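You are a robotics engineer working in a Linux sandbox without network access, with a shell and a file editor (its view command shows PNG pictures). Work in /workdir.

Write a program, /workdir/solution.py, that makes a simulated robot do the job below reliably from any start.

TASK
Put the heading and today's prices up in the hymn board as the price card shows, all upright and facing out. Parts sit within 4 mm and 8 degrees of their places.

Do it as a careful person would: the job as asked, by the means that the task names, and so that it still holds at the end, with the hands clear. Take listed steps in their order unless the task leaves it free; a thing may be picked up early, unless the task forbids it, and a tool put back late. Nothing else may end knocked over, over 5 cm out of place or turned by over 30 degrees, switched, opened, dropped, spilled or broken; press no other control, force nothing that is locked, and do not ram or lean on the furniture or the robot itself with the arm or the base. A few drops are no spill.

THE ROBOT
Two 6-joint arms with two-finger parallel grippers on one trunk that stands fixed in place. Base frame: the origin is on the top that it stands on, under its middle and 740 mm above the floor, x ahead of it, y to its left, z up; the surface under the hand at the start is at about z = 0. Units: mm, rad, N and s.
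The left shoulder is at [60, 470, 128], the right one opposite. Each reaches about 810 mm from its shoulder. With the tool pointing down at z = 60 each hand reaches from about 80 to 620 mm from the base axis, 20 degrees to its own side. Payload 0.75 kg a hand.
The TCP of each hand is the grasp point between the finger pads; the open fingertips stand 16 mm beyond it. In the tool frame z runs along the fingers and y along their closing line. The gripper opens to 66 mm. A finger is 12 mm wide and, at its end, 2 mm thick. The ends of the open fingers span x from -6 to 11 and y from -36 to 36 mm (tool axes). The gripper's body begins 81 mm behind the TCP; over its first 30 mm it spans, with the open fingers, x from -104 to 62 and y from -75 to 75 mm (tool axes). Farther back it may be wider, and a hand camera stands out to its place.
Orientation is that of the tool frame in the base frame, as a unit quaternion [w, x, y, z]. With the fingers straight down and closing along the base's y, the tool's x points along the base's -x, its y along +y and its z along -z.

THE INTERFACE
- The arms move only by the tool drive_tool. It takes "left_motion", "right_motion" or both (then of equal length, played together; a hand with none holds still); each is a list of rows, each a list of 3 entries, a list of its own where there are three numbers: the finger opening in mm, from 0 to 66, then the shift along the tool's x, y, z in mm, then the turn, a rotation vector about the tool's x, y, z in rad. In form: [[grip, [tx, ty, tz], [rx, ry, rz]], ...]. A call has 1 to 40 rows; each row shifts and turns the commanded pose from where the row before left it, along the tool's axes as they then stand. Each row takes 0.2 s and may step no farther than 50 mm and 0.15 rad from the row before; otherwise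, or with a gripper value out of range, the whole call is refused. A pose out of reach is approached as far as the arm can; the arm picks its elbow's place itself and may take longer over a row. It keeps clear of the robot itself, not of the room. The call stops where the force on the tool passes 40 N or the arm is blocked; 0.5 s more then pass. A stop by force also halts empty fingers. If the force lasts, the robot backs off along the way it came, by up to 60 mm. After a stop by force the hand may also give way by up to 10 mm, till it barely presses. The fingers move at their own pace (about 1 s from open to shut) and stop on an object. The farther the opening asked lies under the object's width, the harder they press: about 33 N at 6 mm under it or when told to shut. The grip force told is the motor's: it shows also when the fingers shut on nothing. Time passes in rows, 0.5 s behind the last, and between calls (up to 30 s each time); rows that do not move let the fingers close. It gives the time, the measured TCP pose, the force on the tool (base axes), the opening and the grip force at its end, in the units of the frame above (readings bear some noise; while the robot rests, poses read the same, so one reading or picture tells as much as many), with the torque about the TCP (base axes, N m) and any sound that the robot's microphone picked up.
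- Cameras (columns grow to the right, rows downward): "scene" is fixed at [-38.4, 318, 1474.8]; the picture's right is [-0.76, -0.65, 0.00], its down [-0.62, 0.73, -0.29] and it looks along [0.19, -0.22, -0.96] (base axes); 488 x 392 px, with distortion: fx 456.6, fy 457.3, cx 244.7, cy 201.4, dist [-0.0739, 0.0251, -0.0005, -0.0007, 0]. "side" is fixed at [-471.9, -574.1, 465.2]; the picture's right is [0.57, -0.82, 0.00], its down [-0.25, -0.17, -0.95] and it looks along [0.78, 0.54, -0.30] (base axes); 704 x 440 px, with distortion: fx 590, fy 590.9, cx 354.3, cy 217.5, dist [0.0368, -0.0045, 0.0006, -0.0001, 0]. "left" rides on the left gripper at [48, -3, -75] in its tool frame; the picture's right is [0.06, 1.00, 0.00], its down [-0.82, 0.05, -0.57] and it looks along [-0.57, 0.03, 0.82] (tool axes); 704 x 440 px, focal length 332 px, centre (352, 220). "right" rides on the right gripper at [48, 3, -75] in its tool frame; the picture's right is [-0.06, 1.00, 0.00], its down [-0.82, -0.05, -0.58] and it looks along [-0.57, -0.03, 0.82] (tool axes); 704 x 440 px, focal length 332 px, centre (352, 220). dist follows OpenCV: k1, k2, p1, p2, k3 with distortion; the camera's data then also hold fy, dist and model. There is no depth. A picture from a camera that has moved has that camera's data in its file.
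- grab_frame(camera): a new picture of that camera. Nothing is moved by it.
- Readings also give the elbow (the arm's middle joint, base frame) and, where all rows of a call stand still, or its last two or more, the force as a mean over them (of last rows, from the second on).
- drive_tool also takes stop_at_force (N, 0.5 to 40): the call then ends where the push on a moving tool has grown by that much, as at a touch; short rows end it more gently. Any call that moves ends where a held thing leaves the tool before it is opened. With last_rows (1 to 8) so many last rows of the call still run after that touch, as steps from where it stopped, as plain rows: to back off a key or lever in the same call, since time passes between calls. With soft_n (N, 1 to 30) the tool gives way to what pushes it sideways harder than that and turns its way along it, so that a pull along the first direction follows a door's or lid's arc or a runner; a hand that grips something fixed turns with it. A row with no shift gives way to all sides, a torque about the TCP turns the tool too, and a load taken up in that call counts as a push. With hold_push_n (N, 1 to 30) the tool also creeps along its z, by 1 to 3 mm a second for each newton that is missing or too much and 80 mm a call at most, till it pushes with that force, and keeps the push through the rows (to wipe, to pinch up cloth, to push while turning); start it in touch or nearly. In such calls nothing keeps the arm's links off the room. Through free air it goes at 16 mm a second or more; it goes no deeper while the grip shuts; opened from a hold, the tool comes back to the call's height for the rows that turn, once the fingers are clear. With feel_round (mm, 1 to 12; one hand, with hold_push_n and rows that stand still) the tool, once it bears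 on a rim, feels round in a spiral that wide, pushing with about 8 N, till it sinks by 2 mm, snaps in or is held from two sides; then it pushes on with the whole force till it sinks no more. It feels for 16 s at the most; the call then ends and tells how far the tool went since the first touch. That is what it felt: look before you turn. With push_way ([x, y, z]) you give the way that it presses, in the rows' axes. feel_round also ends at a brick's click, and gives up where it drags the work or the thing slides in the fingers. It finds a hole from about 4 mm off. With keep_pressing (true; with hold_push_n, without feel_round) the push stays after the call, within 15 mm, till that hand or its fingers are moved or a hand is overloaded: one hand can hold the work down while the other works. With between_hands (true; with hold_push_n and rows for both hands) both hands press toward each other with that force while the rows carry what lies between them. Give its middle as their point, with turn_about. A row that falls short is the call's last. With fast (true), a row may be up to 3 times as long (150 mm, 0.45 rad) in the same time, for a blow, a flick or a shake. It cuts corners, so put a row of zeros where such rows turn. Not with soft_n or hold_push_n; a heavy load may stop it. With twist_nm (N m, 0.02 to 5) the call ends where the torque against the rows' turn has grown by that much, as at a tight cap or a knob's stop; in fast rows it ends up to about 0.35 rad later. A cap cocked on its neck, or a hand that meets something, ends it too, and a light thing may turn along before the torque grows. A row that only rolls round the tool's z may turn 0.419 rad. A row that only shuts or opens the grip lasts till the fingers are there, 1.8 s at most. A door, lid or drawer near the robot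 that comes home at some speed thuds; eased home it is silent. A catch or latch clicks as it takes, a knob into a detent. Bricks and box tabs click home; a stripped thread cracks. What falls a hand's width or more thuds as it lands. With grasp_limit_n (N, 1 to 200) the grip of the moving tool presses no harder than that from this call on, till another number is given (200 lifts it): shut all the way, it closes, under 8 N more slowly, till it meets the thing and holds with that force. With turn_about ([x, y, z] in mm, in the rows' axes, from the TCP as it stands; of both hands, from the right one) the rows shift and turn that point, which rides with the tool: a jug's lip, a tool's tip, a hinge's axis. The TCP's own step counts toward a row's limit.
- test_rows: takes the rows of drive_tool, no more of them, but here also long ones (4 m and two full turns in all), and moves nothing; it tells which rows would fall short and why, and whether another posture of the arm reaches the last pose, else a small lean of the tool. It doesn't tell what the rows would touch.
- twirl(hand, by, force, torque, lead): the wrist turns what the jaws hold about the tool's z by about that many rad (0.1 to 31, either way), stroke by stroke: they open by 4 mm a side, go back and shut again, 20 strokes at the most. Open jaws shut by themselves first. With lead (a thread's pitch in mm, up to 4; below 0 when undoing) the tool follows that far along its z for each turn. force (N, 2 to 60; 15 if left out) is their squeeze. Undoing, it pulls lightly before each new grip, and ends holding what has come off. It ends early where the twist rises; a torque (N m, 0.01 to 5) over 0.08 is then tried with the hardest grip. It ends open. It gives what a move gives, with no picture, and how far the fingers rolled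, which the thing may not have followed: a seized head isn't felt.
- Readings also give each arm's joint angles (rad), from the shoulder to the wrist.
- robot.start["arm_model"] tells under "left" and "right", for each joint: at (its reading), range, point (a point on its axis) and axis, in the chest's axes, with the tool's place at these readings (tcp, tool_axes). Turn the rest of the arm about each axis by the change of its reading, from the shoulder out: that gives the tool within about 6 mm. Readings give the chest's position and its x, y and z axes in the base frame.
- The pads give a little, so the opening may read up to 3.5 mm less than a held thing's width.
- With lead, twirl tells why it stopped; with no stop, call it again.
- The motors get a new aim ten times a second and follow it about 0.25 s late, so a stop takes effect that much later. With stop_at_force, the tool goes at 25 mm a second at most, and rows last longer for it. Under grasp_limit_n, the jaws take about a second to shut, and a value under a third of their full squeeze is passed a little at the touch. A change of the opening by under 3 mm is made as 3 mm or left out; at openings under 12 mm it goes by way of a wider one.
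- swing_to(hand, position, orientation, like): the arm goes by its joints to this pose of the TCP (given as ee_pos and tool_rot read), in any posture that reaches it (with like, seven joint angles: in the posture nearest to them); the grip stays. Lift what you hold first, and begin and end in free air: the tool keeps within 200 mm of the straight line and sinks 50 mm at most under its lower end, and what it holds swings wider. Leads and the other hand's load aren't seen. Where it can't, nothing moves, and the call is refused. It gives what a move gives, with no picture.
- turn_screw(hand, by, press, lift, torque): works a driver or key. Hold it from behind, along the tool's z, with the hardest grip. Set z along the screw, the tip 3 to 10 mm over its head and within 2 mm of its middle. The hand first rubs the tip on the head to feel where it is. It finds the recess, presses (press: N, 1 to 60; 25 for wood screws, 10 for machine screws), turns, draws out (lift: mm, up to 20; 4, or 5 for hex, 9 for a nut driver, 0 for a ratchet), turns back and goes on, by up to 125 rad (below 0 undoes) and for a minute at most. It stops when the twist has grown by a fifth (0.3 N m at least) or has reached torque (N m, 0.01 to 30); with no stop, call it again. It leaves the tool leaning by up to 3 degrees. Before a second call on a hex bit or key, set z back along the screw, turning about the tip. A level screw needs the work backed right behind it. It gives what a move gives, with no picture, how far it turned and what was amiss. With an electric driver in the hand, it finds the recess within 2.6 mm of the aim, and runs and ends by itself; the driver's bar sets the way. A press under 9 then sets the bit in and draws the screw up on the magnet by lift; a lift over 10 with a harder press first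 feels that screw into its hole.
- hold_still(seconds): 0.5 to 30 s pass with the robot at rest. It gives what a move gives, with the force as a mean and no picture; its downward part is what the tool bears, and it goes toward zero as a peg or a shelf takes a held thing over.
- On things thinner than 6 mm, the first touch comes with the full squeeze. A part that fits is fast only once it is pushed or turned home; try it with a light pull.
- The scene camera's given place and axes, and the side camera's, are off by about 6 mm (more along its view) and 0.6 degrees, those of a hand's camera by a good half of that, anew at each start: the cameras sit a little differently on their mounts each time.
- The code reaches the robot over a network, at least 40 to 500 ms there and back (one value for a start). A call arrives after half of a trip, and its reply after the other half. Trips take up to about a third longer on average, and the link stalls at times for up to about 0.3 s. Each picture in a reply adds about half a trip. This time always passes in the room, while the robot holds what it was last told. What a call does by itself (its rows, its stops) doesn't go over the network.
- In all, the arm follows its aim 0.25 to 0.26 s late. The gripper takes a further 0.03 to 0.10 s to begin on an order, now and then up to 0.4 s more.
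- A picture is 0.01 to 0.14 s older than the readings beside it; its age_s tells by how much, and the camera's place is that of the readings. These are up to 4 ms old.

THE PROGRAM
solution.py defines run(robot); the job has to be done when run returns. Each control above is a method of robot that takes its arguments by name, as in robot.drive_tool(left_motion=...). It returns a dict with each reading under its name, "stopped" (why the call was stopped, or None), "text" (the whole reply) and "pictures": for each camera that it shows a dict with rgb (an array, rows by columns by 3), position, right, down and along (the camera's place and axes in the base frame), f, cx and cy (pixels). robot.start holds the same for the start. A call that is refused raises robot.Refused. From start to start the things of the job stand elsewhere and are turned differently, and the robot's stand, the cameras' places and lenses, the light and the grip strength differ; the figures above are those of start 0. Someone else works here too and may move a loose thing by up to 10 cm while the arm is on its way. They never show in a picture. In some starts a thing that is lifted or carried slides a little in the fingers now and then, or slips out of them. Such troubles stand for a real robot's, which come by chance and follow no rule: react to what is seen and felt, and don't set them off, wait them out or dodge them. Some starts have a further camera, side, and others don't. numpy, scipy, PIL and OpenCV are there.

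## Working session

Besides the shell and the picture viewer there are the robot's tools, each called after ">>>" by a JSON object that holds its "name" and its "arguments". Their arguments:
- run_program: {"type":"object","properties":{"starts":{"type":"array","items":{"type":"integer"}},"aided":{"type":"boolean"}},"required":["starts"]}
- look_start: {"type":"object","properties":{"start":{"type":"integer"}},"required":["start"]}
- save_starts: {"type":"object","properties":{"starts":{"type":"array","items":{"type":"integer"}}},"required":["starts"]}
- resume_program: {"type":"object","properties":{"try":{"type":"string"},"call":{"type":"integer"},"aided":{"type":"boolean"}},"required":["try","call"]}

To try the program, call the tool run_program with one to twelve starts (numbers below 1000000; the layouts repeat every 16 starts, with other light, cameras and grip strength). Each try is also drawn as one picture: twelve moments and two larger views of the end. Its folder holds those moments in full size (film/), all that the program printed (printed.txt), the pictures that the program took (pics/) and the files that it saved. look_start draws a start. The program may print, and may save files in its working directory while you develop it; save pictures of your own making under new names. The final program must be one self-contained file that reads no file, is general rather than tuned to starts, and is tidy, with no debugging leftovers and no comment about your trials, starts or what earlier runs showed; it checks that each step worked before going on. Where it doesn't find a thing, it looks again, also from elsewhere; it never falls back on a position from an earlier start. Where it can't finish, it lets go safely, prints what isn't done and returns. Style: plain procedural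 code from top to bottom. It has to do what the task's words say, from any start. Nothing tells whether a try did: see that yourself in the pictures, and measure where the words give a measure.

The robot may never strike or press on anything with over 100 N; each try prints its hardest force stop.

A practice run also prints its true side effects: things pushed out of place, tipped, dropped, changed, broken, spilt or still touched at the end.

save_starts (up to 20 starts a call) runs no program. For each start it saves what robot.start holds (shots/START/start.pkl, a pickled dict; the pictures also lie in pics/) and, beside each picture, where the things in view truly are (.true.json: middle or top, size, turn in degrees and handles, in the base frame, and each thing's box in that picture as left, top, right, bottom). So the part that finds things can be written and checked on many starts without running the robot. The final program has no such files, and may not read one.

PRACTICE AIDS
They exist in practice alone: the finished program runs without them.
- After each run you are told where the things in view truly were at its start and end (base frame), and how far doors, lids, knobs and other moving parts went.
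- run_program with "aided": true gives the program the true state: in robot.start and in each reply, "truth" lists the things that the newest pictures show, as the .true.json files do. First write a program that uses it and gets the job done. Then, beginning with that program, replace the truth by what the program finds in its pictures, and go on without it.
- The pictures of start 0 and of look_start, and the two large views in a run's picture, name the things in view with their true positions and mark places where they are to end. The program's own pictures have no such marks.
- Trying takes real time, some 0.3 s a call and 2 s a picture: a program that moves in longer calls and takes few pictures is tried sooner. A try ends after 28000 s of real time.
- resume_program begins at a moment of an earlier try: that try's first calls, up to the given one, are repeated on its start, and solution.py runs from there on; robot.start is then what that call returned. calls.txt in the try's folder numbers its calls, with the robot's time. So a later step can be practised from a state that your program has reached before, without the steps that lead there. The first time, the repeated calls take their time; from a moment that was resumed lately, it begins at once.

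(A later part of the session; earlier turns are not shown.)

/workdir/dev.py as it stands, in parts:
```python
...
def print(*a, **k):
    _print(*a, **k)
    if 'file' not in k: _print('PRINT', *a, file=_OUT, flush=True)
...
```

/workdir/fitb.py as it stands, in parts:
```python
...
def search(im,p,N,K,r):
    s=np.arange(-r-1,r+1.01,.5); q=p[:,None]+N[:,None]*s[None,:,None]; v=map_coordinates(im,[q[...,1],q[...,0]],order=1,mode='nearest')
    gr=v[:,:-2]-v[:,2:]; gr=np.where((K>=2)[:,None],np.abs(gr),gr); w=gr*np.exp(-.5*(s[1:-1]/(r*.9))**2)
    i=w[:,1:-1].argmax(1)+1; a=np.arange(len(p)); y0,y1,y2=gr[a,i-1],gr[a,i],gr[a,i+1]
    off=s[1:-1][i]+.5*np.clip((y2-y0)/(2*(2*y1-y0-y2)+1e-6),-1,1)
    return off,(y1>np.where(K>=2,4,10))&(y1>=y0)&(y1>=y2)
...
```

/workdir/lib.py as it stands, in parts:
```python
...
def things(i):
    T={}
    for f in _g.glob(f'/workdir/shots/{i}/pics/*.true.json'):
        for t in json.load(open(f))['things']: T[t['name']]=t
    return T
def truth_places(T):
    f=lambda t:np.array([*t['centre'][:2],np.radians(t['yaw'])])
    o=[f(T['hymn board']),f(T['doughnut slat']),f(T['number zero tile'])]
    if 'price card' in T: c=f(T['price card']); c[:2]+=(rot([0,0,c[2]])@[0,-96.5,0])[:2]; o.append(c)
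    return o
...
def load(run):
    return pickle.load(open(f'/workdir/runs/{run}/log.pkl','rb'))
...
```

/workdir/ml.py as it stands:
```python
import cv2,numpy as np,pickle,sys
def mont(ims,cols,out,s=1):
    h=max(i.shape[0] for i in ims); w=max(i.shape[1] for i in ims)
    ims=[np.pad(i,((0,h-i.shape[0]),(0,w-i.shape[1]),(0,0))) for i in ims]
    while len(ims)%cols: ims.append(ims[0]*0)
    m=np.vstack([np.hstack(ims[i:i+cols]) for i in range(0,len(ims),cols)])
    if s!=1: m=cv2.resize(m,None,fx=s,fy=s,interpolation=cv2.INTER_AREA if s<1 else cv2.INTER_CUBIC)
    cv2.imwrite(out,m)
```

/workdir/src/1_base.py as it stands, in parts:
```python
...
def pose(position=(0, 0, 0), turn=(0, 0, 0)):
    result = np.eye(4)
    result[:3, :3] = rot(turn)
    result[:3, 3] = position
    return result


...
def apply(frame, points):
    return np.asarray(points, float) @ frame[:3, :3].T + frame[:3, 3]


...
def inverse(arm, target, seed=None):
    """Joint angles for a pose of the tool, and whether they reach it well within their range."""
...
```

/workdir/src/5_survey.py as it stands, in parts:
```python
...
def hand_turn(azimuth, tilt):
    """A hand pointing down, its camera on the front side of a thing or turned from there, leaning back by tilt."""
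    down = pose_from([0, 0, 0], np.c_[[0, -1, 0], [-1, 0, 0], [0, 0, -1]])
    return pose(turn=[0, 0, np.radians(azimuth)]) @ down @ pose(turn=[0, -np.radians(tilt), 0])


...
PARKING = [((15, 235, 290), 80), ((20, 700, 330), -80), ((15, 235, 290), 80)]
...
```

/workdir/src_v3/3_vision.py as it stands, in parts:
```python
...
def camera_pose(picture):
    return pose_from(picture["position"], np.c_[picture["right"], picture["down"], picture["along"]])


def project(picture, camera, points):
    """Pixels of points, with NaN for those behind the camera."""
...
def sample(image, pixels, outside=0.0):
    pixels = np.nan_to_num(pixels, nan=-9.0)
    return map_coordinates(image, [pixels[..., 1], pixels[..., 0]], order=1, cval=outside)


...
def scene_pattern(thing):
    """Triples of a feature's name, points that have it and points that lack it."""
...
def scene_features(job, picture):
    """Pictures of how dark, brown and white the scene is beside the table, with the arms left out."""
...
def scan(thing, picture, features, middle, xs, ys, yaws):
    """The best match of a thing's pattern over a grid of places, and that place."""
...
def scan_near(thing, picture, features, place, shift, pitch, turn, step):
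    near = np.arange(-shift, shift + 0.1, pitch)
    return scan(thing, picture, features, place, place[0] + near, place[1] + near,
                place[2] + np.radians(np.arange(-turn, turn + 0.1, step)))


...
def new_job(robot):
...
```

>>> {"name": "run_program", "arguments": {"starts": [16,19,21,23,24,70], "aided": true}}

```text
start 16: the program ran to its end; ended at 665 s after 414 calls; force stops 0; side effects: none; picture: runs/016_start16/film.png
truly, at the start (base frame, mm): hymn board middle [247.0, 48.0, 111.0], turned -90.0 degrees; heading board middle [422.0, 335.0, 50.0], turned -116.0 degrees; tea slat middle [377.0, 358.0, 38.0], turned -116.0 degrees; number eight tile middle [297.0, -199.0, 38.0], turned -75.0 degrees; number zero tile middle [254.0, -272.0, 38.0], turned -75.0 degrees; coffee slat middle [243.0, 424.0, 38.0], turned -116.0 degrees; number nine tile middle [211.0, -345.0, 38.0], turned -75.0 degrees; number five tile middle [312.0, -257.0, 38.0], turned -75.0 degrees; doughnut slat middle [332.0, 380.0, 38.0], turned -116.0 degrees; number six tile middle [239.0, -214.0, 38.0], turned -75.0 degrees; number five tile middle [181.0, -229.0, 38.0], turned -75.0 degrees; number two tile middle [327.0, -315.0, 38.0], turned -75.0 degrees; number seven tile middle [269.0, -330.0, 38.0], turned -75.0 degrees; number three tile middle [196.0, -287.0, 38.0], turned -75.0 degrees; number rack middle [254.0, -272.0, 9.0], turned -75.0 degrees; price card middle [546.0, -310.0, 133.0], turned -108.0 degrees
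truly, at the end (base frame, mm): hymn board middle [247.0, 48.0, 111.0], turned -90.0 degrees; heading board middle [321.0, 48.0, 212.0], turned -90.0 degrees; tea slat middle [271.0, 120.0, 148.0], turned -90.0 degrees; number eight tile middle [272.0, 23.0, 148.0], turned -89.0 degrees; number zero tile middle [272.0, -29.0, 148.0], turned -89.0 degrees; coffee slat middle [221.0, 119.0, 96.0], turned -90.0 degrees; number nine tile middle [221.0, 22.0, 96.0], turned -89.0 degrees; number five tile middle [222.0, -30.0, 96.0], turned -89.0 degrees; doughnut slat middle [172.0, 119.0, 44.0], turned -90.0 degrees; number six tile middle [172.0, 22.0, 44.0], turned -89.0 degrees; number five tile middle [172.0, -29.0, 44.0], turned -89.0 degrees; number three tile middle [197.0, -287.0, 38.0], turned -75.0 degrees; number seven tile middle [270.0, -330.0, 38.0], turned -75.0 degrees; number rack middle [255.0, -272.0, 9.0], turned -75.0 degrees; number two tile middle [328.0, -315.0, 38.0], turned -75.0 degrees; cocoa slat middle [287.0, 402.0, 38.0], turned -116.0 degrees

start 19: the program ran to its end; ended at 752 s after 438 calls; force stops 0; side effects: none; picture: runs/016_start19/film.png
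truly, at the start (base frame, mm): hymn board middle [338.0, 60.0, 111.0], turned -88.0 degrees; heading board middle [403.0, 340.0, 50.0], turned -107.0 degrees; tea slat middle [355.0, 355.0, 38.0], turned -107.0 degrees; number eight tile middle [329.0, -175.0, 38.0], turned -68.0 degrees; number zero tile middle [295.0, -252.0, 38.0], turned -68.0 degrees; coffee slat middle [212.0, 399.0, 38.0], turned -107.0 degrees; number nine tile middle [261.0, -330.0, 38.0], turned -68.0 degrees; number five tile middle [351.0, -230.0, 38.0], turned -68.0 degrees; doughnut slat middle [307.0, 370.0, 38.0], turned -107.0 degrees; number six tile middle [273.0, -197.0, 38.0], turned -68.0 degrees; number five tile middle [217.0, -219.0, 38.0], turned -68.0 degrees; number two tile middle [373.0, -286.0, 38.0], turned -68.0 degrees; number three tile middle [239.0, -274.0, 38.0], turned -68.0 degrees; number rack middle [295.0, -252.0, 9.0], turned -68.0 degrees; number seven tile middle [317.0, -308.0, 38.0], turned -68.0 degrees; price card middle [587.0, -200.0, 133.0], turned -92.0 degrees
truly, at the end (base frame, mm): hymn board middle [338.0, 60.0, 111.0], turned -88.0 degrees; heading board middle [413.0, 63.0, 212.0], turned -88.0 degrees; tea slat middle [360.0, 132.0, 148.0], turned -88.0 degrees; number eight tile middle [364.0, 36.0, 148.0], turned -88.0 degrees; number zero tile middle [365.0, -17.0, 148.0], turned -87.0 degrees; coffee slat middle [310.0, 130.0, 96.0], turned -87.0 degrees; number nine tile middle [314.0, 33.0, 96.0], turned -87.0 degrees; number five tile middle [316.0, -18.0, 96.0], turned -88.0 degrees; doughnut slat middle [260.0, 129.0, 44.0], turned -88.0 degrees; number six tile middle [264.0, 32.0, 44.0], turned -88.0 degrees; number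 five tile middle [266.0, -21.0, 44.0], turned -88.0 degrees; number three tile middle [239.0, -275.0, 38.0], turned -68.0 degrees; cocoa slat middle [259.0, 385.0, 38.0], turned -107.0 degrees; number rack middle [294.0, -253.0, 9.0], turned -68.0 degrees; number seven tile middle [317.0, -308.0, 38.0], turned -68.0 degrees; slat rack middle [307.0, 370.0, 9.0], turned -107.0 degrees

start 21: the program ran to its end; ended at 639 s after 419 calls; force stops 0; side effects: none; picture: runs/016_start21/film.png
truly, at the start (base frame, mm): hymn board middle [243.0, 95.0, 111.0], turned -99.0 degrees; heading board middle [407.0, 433.0, 50.0], turned -83.0 degrees; tea slat middle [357.0, 427.0, 38.0], turned -83.0 degrees; number eight tile middle [318.0, -141.0, 38.0], turned -64.0 degrees; number zero tile middle [291.0, -222.0, 38.0], turned -64.0 degrees; coffee slat middle [208.0, 407.0, 38.0], turned -83.0 degrees; number nine tile middle [264.0, -302.0, 38.0], turned -64.0 degrees; number five tile middle [345.0, -195.0, 38.0], turned -64.0 degrees; doughnut slat middle [308.0, 420.0, 38.0], turned -83.0 degrees; number six tile middle [265.0, -168.0, 38.0], turned -64.0 degrees; number five tile middle [211.0, -194.0, 38.0], turned -64.0 degrees; number three tile middle [237.0, -248.0, 38.0], turned -64.0 degrees; number rack middle [291.0, -222.0, 9.0], turned -64.0 degrees; number two tile middle [371.0, -249.0, 38.0], turned -64.0 degrees; number seven tile middle [318.0, -276.0, 38.0], turned -64.0 degrees; cocoa slat middle [258.0, 414.0, 38.0], turned -83.0 degrees
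truly, at the end (base frame, mm): hymn board middle [243.0, 95.0, 111.0], turned -99.0 degrees; heading board middle [317.0, 83.0, 212.0], turned -99.0 degrees; tea slat middle [279.0, 162.0, 148.0], turned -99.0 degrees; number eight tile middle [263.0, 66.0, 148.0], turned -99.0 degrees; number zero tile middle [255.0, 15.0, 148.0], turned -100.0 degrees; coffee slat middle [230.0, 170.0, 96.0], turned -99.0 degrees; number nine tile middle [214.0, 74.0, 96.0], turned -99.0 degrees; number five tile middle [157.0, 32.0, 44.0], turned -100.0 degrees; doughnut slat middle [180.0, 179.0, 44.0], turned -99.0 degrees; number six tile middle [164.0, 82.0, 44.0], turned -99.0 degrees; number five tile middle [206.0, 23.0, 96.0], turned -99.0 degrees; number three tile middle [239.0, -247.0, 38.0], turned -64.0 degrees; cocoa slat middle [258.0, 414.0, 38.0], turned -83.0 degrees; number rack middle [293.0, -221.0, 9.0], turned -64.0 degrees; number seven tile middle [319.0, -275.0, 38.0], turned -64.0 degrees; number two tile middle [373.0, -248.0, 38.0], turned -64.0 degrees

start 23: the program ran to its end; ended at 656 s after 415 calls; force stops 0; side effects: none; picture: runs/016_start23/film.png
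truly, at the start (base frame, mm): hymn board middle [188.0, 108.0, 111.0], turned -83.0 degrees; heading board middle [407.0, 448.0, 50.0], turned -77.0 degrees; tea slat middle [358.0, 437.0, 38.0], turned -77.0 degrees; number eight tile middle [285.0, -169.0, 38.0], turned -113.0 degrees; number zero tile middle [206.0, -201.0, 38.0], turned -113.0 degrees; coffee slat middle [212.0, 404.0, 38.0], turned -77.0 degrees; number nine tile middle [127.0, -233.0, 38.0], turned -113.0 degrees; number five tile middle [261.0, -225.0, 38.0], turned -113.0 degrees; doughnut slat middle [309.0, 426.0, 38.0], turned -77.0 degrees; number six tile middle [229.0, -146.0, 38.0], turned -113.0 degrees; number five tile middle [174.0, -122.0, 38.0], turned -113.0 degrees; cocoa slat middle [261.0, 415.0, 38.0], turned -77.0 degrees; slat rack middle [309.0, 426.0, 9.0], turned -77.0 degrees; number two tile middle [238.0, -280.0, 38.0], turned -113.0 degrees; price card middle [523.0, -288.0, 133.0], turned -77.0 degrees; number seven tile middle [183.0, -256.0, 38.0], turned -113.0 degrees
truly, at the end (base frame, mm): hymn board middle [188.0, 108.0, 111.0], turned -83.0 degrees; heading board middle [263.0, 117.0, 212.0], turned -83.0 degrees; tea slat middle [205.0, 182.0, 148.0], turned -83.0 degrees; number eight tile middle [216.0, 86.0, 148.0], turned -83.0 degrees; number zero tile middle [222.0, 34.0, 148.0], turned -83.0 degrees; coffee slat middle [155.0, 177.0, 96.0], turned -83.0 degrees; number nine tile middle [167.0, 80.0, 96.0], turned -83.0 degrees; number five tile middle [173.0, 28.0, 96.0], turned -83.0 degrees; doughnut slat middle [106.0, 170.0, 44.0], turned -83.0 degrees; number six tile middle [117.0, 75.0, 44.0], turned -83.0 degrees; number five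 tile middle [123.0, 22.0, 44.0], turned -83.0 degrees; number three tile middle [150.0, -177.0, 38.0], turned -112.0 degrees; number seven tile middle [182.0, -256.0, 38.0], turned -112.0 degrees; number two tile middle [238.0, -279.0, 38.0], turned -112.0 degrees; number rack middle [205.0, -200.0, 9.0], turned -112.0 degrees; cocoa slat middle [260.0, 415.0, 38.0], turned -77.0 degrees

start 24: the program ran to its end; ended at 631 s after 423 calls; force stops 0; side effects: none; picture: runs/016_start24/film.png
truly, at the start (base frame, mm): hymn board middle [309.0, -59.0, 111.0], turned -94.0 degrees; heading board middle [383.0, 269.0, 50.0], turned -89.0 degrees; tea slat middle [333.0, 268.0, 38.0], turned -89.0 degrees; number eight tile middle [333.0, -294.0, 38.0], turned -83.0 degrees; number zero tile middle [281.0, -361.0, 38.0], turned -83.0 degrees; coffee slat middle [183.0, 267.0, 38.0], turned -89.0 degrees; number nine tile middle [229.0, -428.0, 38.0], turned -83.0 degrees; number five tile middle [340.0, -353.0, 38.0], turned -83.0 degrees; doughnut slat middle [283.0, 268.0, 38.0], turned -89.0 degrees; number six tile middle [274.0, -301.0, 38.0], turned -83.0 degrees; number five tile middle [214.0, -308.0, 38.0], turned -83.0 degrees; number two tile middle [348.0, -413.0, 38.0], turned -83.0 degrees; number seven tile middle [288.0, -420.0, 38.0], turned -83.0 degrees; number rack middle [281.0, -361.0, 9.0], turned -83.0 degrees; number three tile middle [221.0, -368.0, 38.0], turned -83.0 degrees; price card middle [597.0, -448.0, 133.0], turned -87.0 degrees
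truly, at the end (base frame, mm): hymn board middle [309.0, -59.0, 111.0], turned -94.0 degrees; heading board middle [384.0, -63.0, 212.0], turned -94.0 degrees; tea slat middle [339.0, 11.0, 148.0], turned -94.0 degrees; number eight tile middle [333.0, -85.0, 148.0], turned -93.0 degrees; number zero tile middle [330.0, -136.0, 148.0], turned -93.0 degrees; coffee slat middle [289.0, 14.0, 96.0], turned -94.0 degrees; number nine tile middle [283.0, -82.0, 96.0], turned -94.0 degrees; number five tile middle [280.0, -135.0, 96.0], turned -93.0 degrees; doughnut slat middle [239.0, 18.0, 44.0], turned -94.0 degrees; number six tile middle [233.0, -79.0, 44.0], turned -94.0 degrees; number five tile middle [230.0, -130.0, 44.0], turned -94.0 degrees; cocoa slat middle [233.0, 267.0, 38.0], turned -89.0 degrees; number three tile middle [220.0, -369.0, 38.0], turned -83.0 degrees; slat rack middle [283.0, 268.0, 9.0], turned -89.0 degrees; number rack middle [279.0, -361.0, 9.0], turned -83.0 degrees; number seven tile middle [287.0, -421.0, 38.0], turned -83.0 degrees

start 70: the program ran to its end; ended at 688 s after 418 calls; force stops 0; side effects: none; picture: runs/016_start70/film.png
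truly, at the start (base frame, mm): hymn board middle [286.0, 38.0, 111.0], turned -87.0 degrees; heading board middle [528.0, 356.0, 50.0], turned -81.0 degrees; tea slat middle [478.0, 348.0, 38.0], turned -81.0 degrees; number eight tile middle [252.0, -182.0, 38.0], turned -74.0 degrees; number zero tile middle [210.0, -256.0, 38.0], turned -74.0 degrees; coffee slat middle [330.0, 324.0, 38.0], turned -81.0 degrees; number nine tile middle [169.0, -330.0, 38.0], turned -74.0 degrees; number five tile middle [268.0, -240.0, 38.0], turned -74.0 degrees; doughnut slat middle [429.0, 340.0, 38.0], turned -81.0 degrees; number six tile middle [194.0, -199.0, 38.0], turned -74.0 degrees; number five tile middle [137.0, -215.0, 38.0], turned -74.0 degrees; number two tile middle [284.0, -298.0, 38.0], turned -74.0 degrees; price card middle [527.0, -228.0, 133.0], turned -97.0 degrees; cocoa slat middle [380.0, 332.0, 38.0], turned -81.0 degrees; number rack middle [210.0, -256.0, 9.0], turned -74.0 degrees; number seven tile middle [227.0, -314.0, 38.0], turned -74.0 degrees
truly, at the end (base frame, mm): hymn board middle [286.0, 38.0, 111.0], turned -87.0 degrees; heading board middle [361.0, 43.0, 212.0], turned -87.0 degrees; tea slat middle [307.0, 112.0, 148.0], turned -87.0 degrees; number eight tile middle [313.0, 15.0, 148.0], turned -87.0 degrees; number zero tile middle [316.0, -38.0, 148.0], turned -87.0 degrees; coffee slat middle [258.0, 109.0, 96.0], turned -87.0 degrees; number nine tile middle [263.0, 11.0, 96.0], turned -87.0 degrees; number five tile middle [215.0, -42.0, 44.0], turned -87.0 degrees; doughnut slat middle [207.0, 107.0, 44.0], turned -87.0 degrees; number six tile middle [213.0, 9.0, 44.0], turned -87.0 degrees; number five tile middle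 [266.0, -40.0, 96.0], turned -87.0 degrees; number three tile middle [153.0, -273.0, 38.0], turned -74.0 degrees; number seven tile middle [227.0, -315.0, 38.0], turned -74.0 degrees; number rack middle [211.0, -257.0, 9.0], turned -75.0 degrees; number two tile middle [285.0, -299.0, 38.0], turned -74.0 degrees
```

```bash
cd /workdir && python rep.py 015 | cut -c1-260 | head -90; grep -h swing runs/015_start16/dev.txt | head -30
```

```text
grep: runs/015_start16/dev.txt: No such file or directory
```

```bash
cd /workdir && cat > rep2.py <<'E'
import sys,re,glob,numpy as np
def num(s): return np.array([float(x) for x in re.findall(r'-?\d+\.?\d*',s)])
for d in sorted(glob.glob('runs/%s*'%sys.argv[1])):
    out=[]; n=0; slides=[]; C=[]; D=[]
    for l in open(d+'/dev.txt'):
        l=l.strip()
        if l.startswith('== PLATE'): n+=1; first=True; ins=0
        elif l.startswith('plate#'):
            m=re.match(r'plate#(\d+) (\w+) share (\S+) n (\d+) \[(.*?)\] (\S+) (.*)',l)
            e=re.search(r'true-est \[(.*?)\]',l); e=num(e[1]) if e else np.zeros(3); c=num(m[5])
            if first and (abs(c).max()>2.5 or abs(float(m[6]))>3): slides.append('%.0f,%.0f,%.0f°'%(c[0],c[1],float(m[6])))
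            first=False
            if m[2]!='True' or float(m[3])<.8 or abs(e).max()>2: out.append('p%d #%s %s %s n%s e%s'%(n,m[1],m[2],m[3],m[4],e))
        elif l.startswith('NOTE'):
            w=l.split()[1]; v=num(l)
            if w=='corner': C.append(v[:3]); ins+=1
            if w=='down':
                D.append(v[8])
                if ins>1 or max(v[2],v[5])>-11: out.append('p%d ins%d C%s D%s'%(n,ins,C[-1],v[[1,2,5,8]]))
        elif l.startswith('seated'):
            if 'False' in l: out.append('p%d NOT SEATED'%n)
        elif 'head pan' not in l and l.startswith(('PRINT','MOVED','!!','Traceback','calib left False','calib right False')) or (l.startswith('track') and ' False ' in l) or (l.startswith('scene') and 'None' not in l and num(l)[-1]>10):
            out.append('p%d '%n+l[:100])
    C=np.array(C).reshape(-1,3)
    print('##',d[5:],n,'slides',slides,'Cv %.1f Cz %.0f..%.0f F%.0f'%(abs(C[:,1]).max(),C[:,2].min(),C[:,2].max(),max(D)) if len(D) else '')
    for o in out[:int(sys.argv[2]) if len(sys.argv)>2 else 12]: print('   ',o)
E
python rep2.py 016; grep -h swing runs/016_start16/dev.txt | sed -n '14,40p'
```

```text
## 016_start16 10 slides [] Cv 0.5 Cz -7..-5 F13
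## 016_start19 10 slides ['0,-4,0°'] Cv 0.5 Cz -7..-5 F12
    p10 track#116 left slat rack 0 False share 0.61 n 112 sur 1.1 at [ -1.6 101.2 136.5] jump [0. 0. 0.] [0.
## 016_start21 10 slides [] Cv 0.8 Cz -7..-4 F12
## 016_start23 10 slides [] Cv 0.4 Cz -8..-5 F12
## 016_start24 10 slides [] Cv 0.6 Cz -9..-5 F10
    p10 track#117 left slat rack 0 False share 0.68 n 49 sur 1.5 at [  0.  100.9  76.5] jump [0. 0. 0.] [0. 
## 016_start70 10 slides [] Cv 0.4 Cz -8..-5 F11
    swing right moved [ 0.8 -0.5 -0.2] mrad [-1.9  2.2 -1.1  5.7  2.2 -0.3] way [-1  1 -1  1  1 -1]
    swing right moved [-0.1 -0.1 -0.1] mrad [ 1.9 -3.  -1.8  3.6 -0.2  2.8] way [ 1 -1  1  1 -1  1]
    swing right moved [-0.1 -0.2 -0.2] mrad [ 2.2 -3.2  2.1 -2.3 -2.2  4.7] way [ 1 -1  1 -1  1  1]
    swing right moved [ 0.  -0.1 -0.1] mrad [ 0.3 -4.9 -2.   2.   3.7 -4.8] way [ 1 -1  1 -1  1  1]
    swing right moved [0.2 0.2 0.2] mrad [-1.6  5.8 -1.2 -1.4 -2.9  2.9] way [-1  1 -1  1 -1 -1]
    swing left moved [-0.3 -0.3 -0.5] mrad [ 3.2  4.9 -0.3  3.5 -7.1  4.8] way [ 1  1  1 -1 -1  1]
    swing right moved [-0.5  0.3  0.1] mrad [ 2.   0.5 -5.1 -1.8  2.1  7. ] way [ 1  1 -1  1  1  1]
    swing right moved [-0.3 -0.4  0. ] mrad [-6.1 -4.1 -0.3  1.3 -4.4 -1.8] way [-1 -1  1  1 -1 -1]
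    swing left moved [ 0.1  0.1 -0.1] mrad [-1.2 -2.6 -1.   5.5  0.2  2.2] way [-1 -1  1 -1 -1 -1]
    swing right moved [0.1 0.4 0.3] mrad [ 1.1 -5.4  5.5 -2.5 -6.7  2.7] way [ 1  1 -1 -1 -1  1]
    swing right moved [-0.3 -0.3 -0.4] mrad [-0.8 -2.9 -2.6 -1.3  0.7  1.5] way [-1 -1  1  1 -1 -1]
    swing left moved [ 0.1 -0.1  0.3] mrad [ 0.5 -6.9  4.   6.7 -4.7 -2.1] way [-1 -1 -1  1  1 -1]
    swing right moved [0.  0.2 0.1] mrad [-3.7 -5.7  4.7  2.3 -0.8 -8.1] way [ 1  1 -1 -1 -1  1]
    swing right moved [-0.1 -0.1  0.3] mrad [-3.8  6.1 -1.7  6.4 -3.9 -9. ] way [-1 -1  1 -1 -1 -1]
    swing left moved [0. 0. 0.] mrad [ 2.5 -4.7 -0.5  2.7  0.6  8.7] way [-1 -1  1  1 -1 -1]
    swing right moved [-0.2  0.5  0.1] mrad [ 0.8 -1.4 -6.2  0.4 -3.7  0.7] way [ 1  1 -1 -1 -1 -1]
    swing right moved [-0.1 -0.5 -0.9] mrad [ 1.4  1.5  3.1 -3.3 -3.6  4.1] way [-1  1  1  1 -1 -1]
    swing left moved [-0.1 -0.1  0.2] mrad [-0.5  1.6 -2.5 10.5  1.4 -5. ] way [ 1  1 -1  1  1  1]
    swing right moved [0.1 0.2 0.1] mrad [ 2.1 -6.6  4.1 -1.4 -4.6  1.6] way [ 1  1 -1 -1 -1  1]
    swing right moved [ 0.3 -0.5 -0.1] mrad [ 1.3  0.8  2.6  3.9 -2.7  3.3] way [-1 -1  1 -1 -1 -1]
    swing left moved [ 0.1 -0.1  0.2] mrad [ 0.  -1.   2.4  4.7 -4.4 -2. ] way [-1  1 -1 -1 -1 -1]
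    swing right moved [0.  0.1 0.1] mrad [ 0.8 -1.1 -4.8  0.2  2.7 -4. ] way [ 1  1 -1 -1  1  1]
    swing left moved [ 0.2  0.7 -0.1] mrad [-6.6 -2.9  1.1  2.8  3.2 -3.6] way [-1 -1  1  1  1 -1]
    swing right moved [ 0.  -0.3 -0.4] mrad [-1.5 -2.6  4.1  1.3 -5.5 -3.4] way [ 1 -1  1 -1 -1  1]
    swing left moved [-0.1  0.1 -0.2] mrad [-3.4  4.8 -5.2  4.   4.3 -4.5] way [-1  1  1  1 -1 -1]
    swing left moved [-0.1  0.1 -0.1] mrad [-3.2 -4.9  2.6  6.4 -2.4 -5. ] way [-1 -1  1  1  1 -1]
    swing left moved [-0.1  0.1 -0.1] mrad [ 1.9 -5.8  1.  -1.3  0.2  4.5] way [-1 -1  1  1  1 -1]
```

```bash
cd /workdir && grep -h MOVED runs/*/dev.txt | cut -c1-120; ls runs | wc -l; ls *.py
```

```text
MOVED hymn board [338.0, 60.0, 111.0] -88.0 [266.0, 31.0, 111.0] -88.0 call 7
MOVED hymn board [243.0, 95.0, 111.0] -99.0 [336.0, 67.0, 111.0] -100.0 call 4
MOVED hymn board [338.0, 60.0, 111.0] -88.0 [239.0, 74.0, 111.0] -88.0 call 11
MOVED hymn board [286.0, 38.0, 111.0] -87.0 [240.0, 54.0, 111.0] -86.0 call 9
55
an1.py
an2.py
an3.py
ba0.py
blobs.py
card.py
dev.py
e2.py
e3.py
ed.py
fing.py
fitb.py
fitb2.py
kin.py
lib.py
ml.py
mont.py
mv.py
reach.py
rep.py
rep2.py
solution.py
t_a.py
t_b.py
t_ba.py
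t_c.py
t_card.py
t_f.py
t_g.py
t_g2.py
t_geo.py
t_h.py
t_lens.py
t_m.py
t_p.py
t_park.py
t_r.py
t_scene.py
t_track.py
t_v.py
t_w.py
t_x.py
```

>>> {"name": "save_starts", "arguments": {"starts": [100,101,102,103,104,105,106,107,108,109,110,111,112,113,114,115,116,117,118,119]}}

```text
shots/100: start.pkl, pics/000_scene.true.json, pics/000_right.true.json, pics/000_left.true.json, pics/000_side.true.json
shots/101: start.pkl, pics/000_scene.true.json, pics/000_right.true.json, pics/000_left.true.json, pics/000_side.true.json
shots/102: start.pkl, pics/000_scene.true.json, pics/000_right.true.json, pics/000_left.true.json, pics/000_side.true.json
shots/103: start.pkl, pics/000_scene.true.json, pics/000_right.true.json, pics/000_left.true.json, pics/000_side.true.json
shots/104: start.pkl, pics/000_scene.true.json, pics/000_right.true.json, pics/000_left.true.json, pics/000_side.true.json
shots/105: start.pkl, pics/000_scene.true.json, pics/000_right.true.json, pics/000_left.true.json, pics/000_side.true.json
shots/106: start.pkl, pics/000_scene.true.json, pics/000_right.true.json, pics/000_left.true.json, pics/000_side.true.json
shots/107: start.pkl, pics/000_scene.true.json, pics/000_right.true.json, pics/000_left.true.json, pics/000_side.true.json
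shots/108: start.pkl, pics/000_scene.true.json, pics/000_right.true.json, pics/000_left.true.json, pics/000_side.true.json
shots/109: start.pkl, pics/000_scene.true.json, pics/000_right.true.json, pics/000_left.true.json, pics/000_side.true.json
shots/110: start.pkl, pics/000_scene.true.json, pics/000_right.true.json, pics/000_left.true.json, pics/000_side.true.json
shots/111: start.pkl, pics/000_scene.true.json, pics/000_right.true.json, pics/000_left.true.json, pics/000_side.true.json
shots/112: start.pkl, pics/000_scene.true.json, pics/000_right.true.json, pics/000_left.true.json, pics/000_side.true.json
shots/113: start.pkl, pics/000_scene.true.json, pics/000_right.true.json, pics/000_left.true.json, pics/000_side.true.json
shots/114: start.pkl, pics/000_scene.true.json, pics/000_right.true.json, pics/000_left.true.json, pics/000_side.true.json
shots/115: start.pkl, pics/000_scene.true.json, pics/000_right.true.json, pics/000_left.true.json, pics/000_side.true.json
shots/116: start.pkl, pics/000_scene.true.json, pics/000_right.true.json, pics/000_left.true.json, pics/000_side.true.json
shots/117: start.pkl, pics/000_scene.true.json, pics/000_right.true.json, pics/000_left.true.json, pics/000_side.true.json
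shots/118: start.pkl, pics/000_scene.true.json, pics/000_right.true.json, pics/000_left.true.json, pics/000_side.true.json
shots/119: start.pkl, pics/000_scene.true.json, pics/000_right.true.json, pics/000_left.true.json, pics/000_side.true.json
```

>>> {"name": "save_starts", "arguments": {"starts": [120,121,122,123,124,125,126,127,128,129,130,131,132,133,134,135,136,137,138,139]}}

```text
shots/120: start.pkl, pics/000_scene.true.json, pics/000_right.true.json, pics/000_left.true.json, pics/000_side.true.json
shots/121: start.pkl, pics/000_scene.true.json, pics/000_right.true.json, pics/000_left.true.json, pics/000_side.true.json
shots/122: start.pkl, pics/000_scene.true.json, pics/000_right.true.json, pics/000_left.true.json, pics/000_side.true.json
shots/123: start.pkl, pics/000_scene.true.json, pics/000_right.true.json, pics/000_left.true.json, pics/000_side.true.json
shots/124: start.pkl, pics/000_scene.true.json, pics/000_right.true.json, pics/000_left.true.json, pics/000_side.true.json
shots/125: start.pkl, pics/000_scene.true.json, pics/000_right.true.json, pics/000_left.true.json, pics/000_side.true.json
shots/126: start.pkl, pics/000_scene.true.json, pics/000_right.true.json, pics/000_left.true.json, pics/000_side.true.json
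shots/127: start.pkl, pics/000_scene.true.json, pics/000_right.true.json, pics/000_left.true.json, pics/000_side.true.json
shots/128: start.pkl, pics/000_scene.true.json, pics/000_right.true.json, pics/000_left.true.json, pics/000_side.true.json
shots/129: start.pkl, pics/000_scene.true.json, pics/000_right.true.json, pics/000_left.true.json, pics/000_side.true.json
shots/130: start.pkl, pics/000_scene.true.json, pics/000_right.true.json, pics/000_left.true.json, pics/000_side.true.json
shots/131: start.pkl, pics/000_scene.true.json, pics/000_right.true.json, pics/000_left.true.json, pics/000_side.true.json
shots/132: start.pkl, pics/000_scene.true.json, pics/000_right.true.json, pics/000_left.true.json, pics/000_side.true.json
shots/133: start.pkl, pics/000_scene.true.json, pics/000_right.true.json, pics/000_left.true.json, pics/000_side.true.json
shots/134: start.pkl, pics/000_scene.true.json, pics/000_right.true.json, pics/000_left.true.json, pics/000_side.true.json
shots/135: start.pkl, pics/000_scene.true.json, pics/000_right.true.json, pics/000_left.true.json, pics/000_side.true.json
shots/136: start.pkl, pics/000_scene.true.json, pics/000_right.true.json, pics/000_left.true.json, pics/000_side.true.json
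shots/137: start.pkl, pics/000_scene.true.json, pics/000_right.true.json, pics/000_left.true.json, pics/000_side.true.json
shots/138: start.pkl, pics/000_scene.true.json, pics/000_right.true.json, pics/000_left.true.json, pics/000_side.true.json
shots/139: start.pkl, pics/000_scene.true.json, pics/000_right.true.json, pics/000_left.true.json, pics/000_side.true.json
```

>>> {"name": "save_starts", "arguments": {"starts": [140,141,142,143,144,145,146,147,148,149,150,151,152,153,154,155,156,157,158,159]}}

```text
shots/140: start.pkl, pics/000_scene.true.json, pics/000_right.true.json, pics/000_left.true.json, pics/000_side.true.json
shots/141: start.pkl, pics/000_scene.true.json, pics/000_right.true.json, pics/000_left.true.json, pics/000_side.true.json
shots/142: start.pkl, pics/000_scene.true.json, pics/000_right.true.json, pics/000_left.true.json, pics/000_side.true.json
shots/143: start.pkl, pics/000_scene.true.json, pics/000_right.true.json, pics/000_left.true.json, pics/000_side.true.json
shots/144: start.pkl, pics/000_scene.true.json, pics/000_right.true.json, pics/000_left.true.json, pics/000_side.true.json
shots/145: start.pkl, pics/000_scene.true.json, pics/000_right.true.json, pics/000_left.true.json, pics/000_side.true.json
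shots/146: start.pkl, pics/000_scene.true.json, pics/000_right.true.json, pics/000_left.true.json, pics/000_side.true.json
shots/147: start.pkl, pics/000_scene.true.json, pics/000_right.true.json, pics/000_left.true.json, pics/000_side.true.json
shots/148: start.pkl, pics/000_scene.true.json, pics/000_right.true.json, pics/000_left.true.json, pics/000_side.true.json
shots/149: start.pkl, pics/000_scene.true.json, pics/000_right.true.json, pics/000_left.true.json, pics/000_side.true.json
shots/150: start.pkl, pics/000_scene.true.json, pics/000_right.true.json, pics/000_left.true.json, pics/000_side.true.json
shots/151: start.pkl, pics/000_scene.true.json, pics/000_right.true.json, pics/000_left.true.json, pics/000_side.true.json
shots/152: start.pkl, pics/000_scene.true.json, pics/000_right.true.json, pics/000_left.true.json, pics/000_side.true.json
shots/153: start.pkl, pics/000_scene.true.json, pics/000_right.true.json, pics/000_left.true.json, pics/000_side.true.json
shots/154: start.pkl, pics/000_scene.true.json, pics/000_right.true.json, pics/000_left.true.json, pics/000_side.true.json
shots/155: start.pkl, pics/000_scene.true.json, pics/000_right.true.json, pics/000_left.true.json, pics/000_side.true.json
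shots/156: start.pkl, pics/000_scene.true.json, pics/000_right.true.json, pics/000_left.true.json, pics/000_side.true.json
shots/157: start.pkl, pics/000_scene.true.json, pics/000_right.true.json, pics/000_left.true.json, pics/000_side.true.json
shots/158: start.pkl, pics/000_scene.true.json, pics/000_right.true.json, pics/000_left.true.json, pics/000_side.true.json
shots/159: start.pkl, pics/000_scene.true.json, pics/000_right.true.json, pics/000_left.true.json, pics/000_side.true.json
```

```bash
cd /workdir && nproc && cat > t_scene2.py <<'E'
from lib import *
import sys,os
from multiprocessing import Pool
ALL=sorted(int(d) for d in os.listdir('shots'))
def layout_truth(i):
    T={}
    for j in ALL:
        if j%16==i%16: T.update(things(j))
    return truth_places(T)
def one(i):
    cv2.setNumThreads(1)
    s=pickle.load(open(f'shots/{i}/start.pkl','rb'))
    job=new_job(SimpleNamespace(start=s)); p=s['pictures']['scene']; F=scene_features(job,p); out=[]
    for th,tr in zip(job.things,layout_truth(i)):
        side = {"slat rack": 1, "number rack": -1}.get(th.name, 0)
        xs, ys = np.arange(40, 720, 5.0), np.arange(-600 if side < 1 else -50, 600 if side > -1 else 50, 5.0)
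        _, place = scan(th, p, F, [300, 300 * side, -np.pi / 2], xs, ys, np.radians(np.arange(-150, -29, 4)))
        sc,place=scan_near(th,p,F,place,15,2.5,6,1)
        out.append((sc,np.linalg.norm((place-tr)[:2]),np.degrees(place[2]-tr[2])))
    return i,p['position'],out
if __name__=='__main__':
    R=Pool(4).map(one,ALL); pickle.dump(R,open('scene2.pkl','wb'))
    for i,pos,out in R:
        bad=[(k,'%.2f %.0f %.0f'%o) for k,o in enumerate(out) if o[0]<.28 or o[1]>40 or abs(o[2])>7]
        if bad: print(i,np.round(pos).astype(int),bad)
    print(len(R),'head',sum(r[1][2]<800 for r in R))
    print([i for i in ALL if 'side' not in pickle.load(open(f'shots/{i}/start.pkl','rb'))['pictures']])
E
time OMP_NUM_THREADS=1 python t_scene2.py
```

```text
2
11 [ -51 -123 1195] [(1, '0.21 165 1')]
13 [ 270  -76 1181] [(0, '0.31 390 9')]
14 [-242 -239 1469] [(1, '0.37 43 0')]
17 [-212  198 1530] [(0, '0.45 51 0')]
28 [  13  -38 1173] [(1, '0.21 323 33')]
31 [  17  186 1146] [(1, '0.27 27 2')]
104 [ 134  -74 1240] [(2, '0.37 289 -12')]
105 [-239  -40 1514] [(1, '0.22 110 8')]
109 [ -12  -24 1135] [(0, '0.35 61 1'), (1, '0.31 40 -3'), (2, '0.42 49 0')]
110 [ -56    3 1180] [(1, '0.41 51 -2')]
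116 [  60   78 1565] [(0, '0.27 370 -2')]
120 [ 290 -342 1579] [(1, '0.25 19 -2')]
123 [  66   69 1227] [(0, '0.27 33 -1'), (1, '0.27 16 -2')]
126 [-270 -222 1461] [(1, '0.48 57 -1')]
130 [  77    0 1144] [(1, '0.28 388 -11')]
132 [ 133   65 1220] [(1, '0.21 32 1')]
135 [ 117  260 1597] [(1, '0.23 20 0')]
136 [-100 -241 1224] [(1, '0.70 40 0')]
139 [-132  -36 1544] [(1, '0.25 9 0')]
140 [-145  -76 1492] [(1, '0.19 253 23')]
144 [ -69   89 1499] [(1, '0.18 21 0')]
147 [ 395  -71 1148] [(1, '0.36 298 20')]
153 [   6  128 1562] [(1, '0.18 262 15')]
156 [  46  -79 1183] [(1, '0.21 3 -1')]
157 [ 411 -114 1168] [(1, '0.26 7 2')]
96 head 4
[]
real	0m41.475s
user	1m12.428s
sys	0m8.645s
```

```bash
cd /workdir && cat > t_cov.py <<'E'
from t_scene2 import *
res=[]
TR={k:layout_truth(k) for k in range(16)}
for i in ALL:
    s=pickle.load(open(f'shots/{i}/start.pkl','rb'))
    job=new_job(SimpleNamespace(start=s)); p=s['pictures']['scene']; cam=camera_pose(p); masks=[]
    for place,az in PARKING[:2]:
        for arm in job.arms:
            arm.joints,ok=inverse(arm,pose(np.multiply(place, [1, arm.side, 1])) @ hand_turn(90 + arm.side * az, 12)); assert ok
        masks.append(np.isnan(scene_features(job,p)['dark']).astype(float))
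    masks.append(masks[0]*masks[1])
    r=[]
    for th,tr in zip(job.things,TR[i%16]):
        pts=apply(pose([*tr[:2],0],[0,0,tr[2]]),scene_pattern(th)[0][1]); px=project(p,cam,pts)
        r.append([sample(m,px,1).mean() for m in masks])
    r=np.array(r); res.append(r)
    if r[:,0].max()>.25 or r[:,2].max()>.15: print(i,np.round(p['position']).astype(int),r.T.round(2).tolist())
res=np.array(res); print(res.mean(0).T); print(res.max(0).T)
E
python t_cov.py
```

```text
9 [-271 -139 1496] [[0.0, 0.0, 0.28, 0.0], [0.0, 0.0, 0.0, 0.0], [0.0, 0.0, 0.0, 0.0]]
25 [-189 -331 1485] [[0.0, 0.0, 0.28, 0.0], [0.0, 0.0, 0.0, 0.0], [0.0, 0.0, 0.0, 0.0]]
26 [  24  185 1207] [[0.0, 0.0, 0.0, 0.2], [0.0, 0.0, 0.0, 0.2], [0.0, 0.0, 0.0, 0.2]]
100 [-246 -278 1470] [[0.0, 0.0, 0.29, 0.0], [0.0, 0.0, 0.0, 0.0], [0.0, 0.0, 0.0, 0.0]]
126 [-270 -222 1461] [[0.0, 0.0, 0.36, 0.0], [0.0, 0.0, 0.11, 0.0], [0.0, 0.0, 0.08, 0.0]]
137 [-311 -127 1482] [[0.0, 0.11, 0.28, 0.0], [0.0, 0.0, 0.0, 0.0], [0.0, 0.0, 0.0, 0.0]]
155 [-290  -65 1489] [[0.0, 0.04, 0.28], [0.0, 0.0, 0.0], [0.0, 0.0, 0.0]]Traceback (most recent call last):
  File "/workdir/t_cov.py", line 18, in <module>
    res=np.array(res); print(res.mean(0).T); print(res.max(0).T)
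ValueError: setting an array element with a sequence. The requested array has an inhomogeneous shape after 1 dimensions. The detected shape was (96,) + inhomogeneous part.
```

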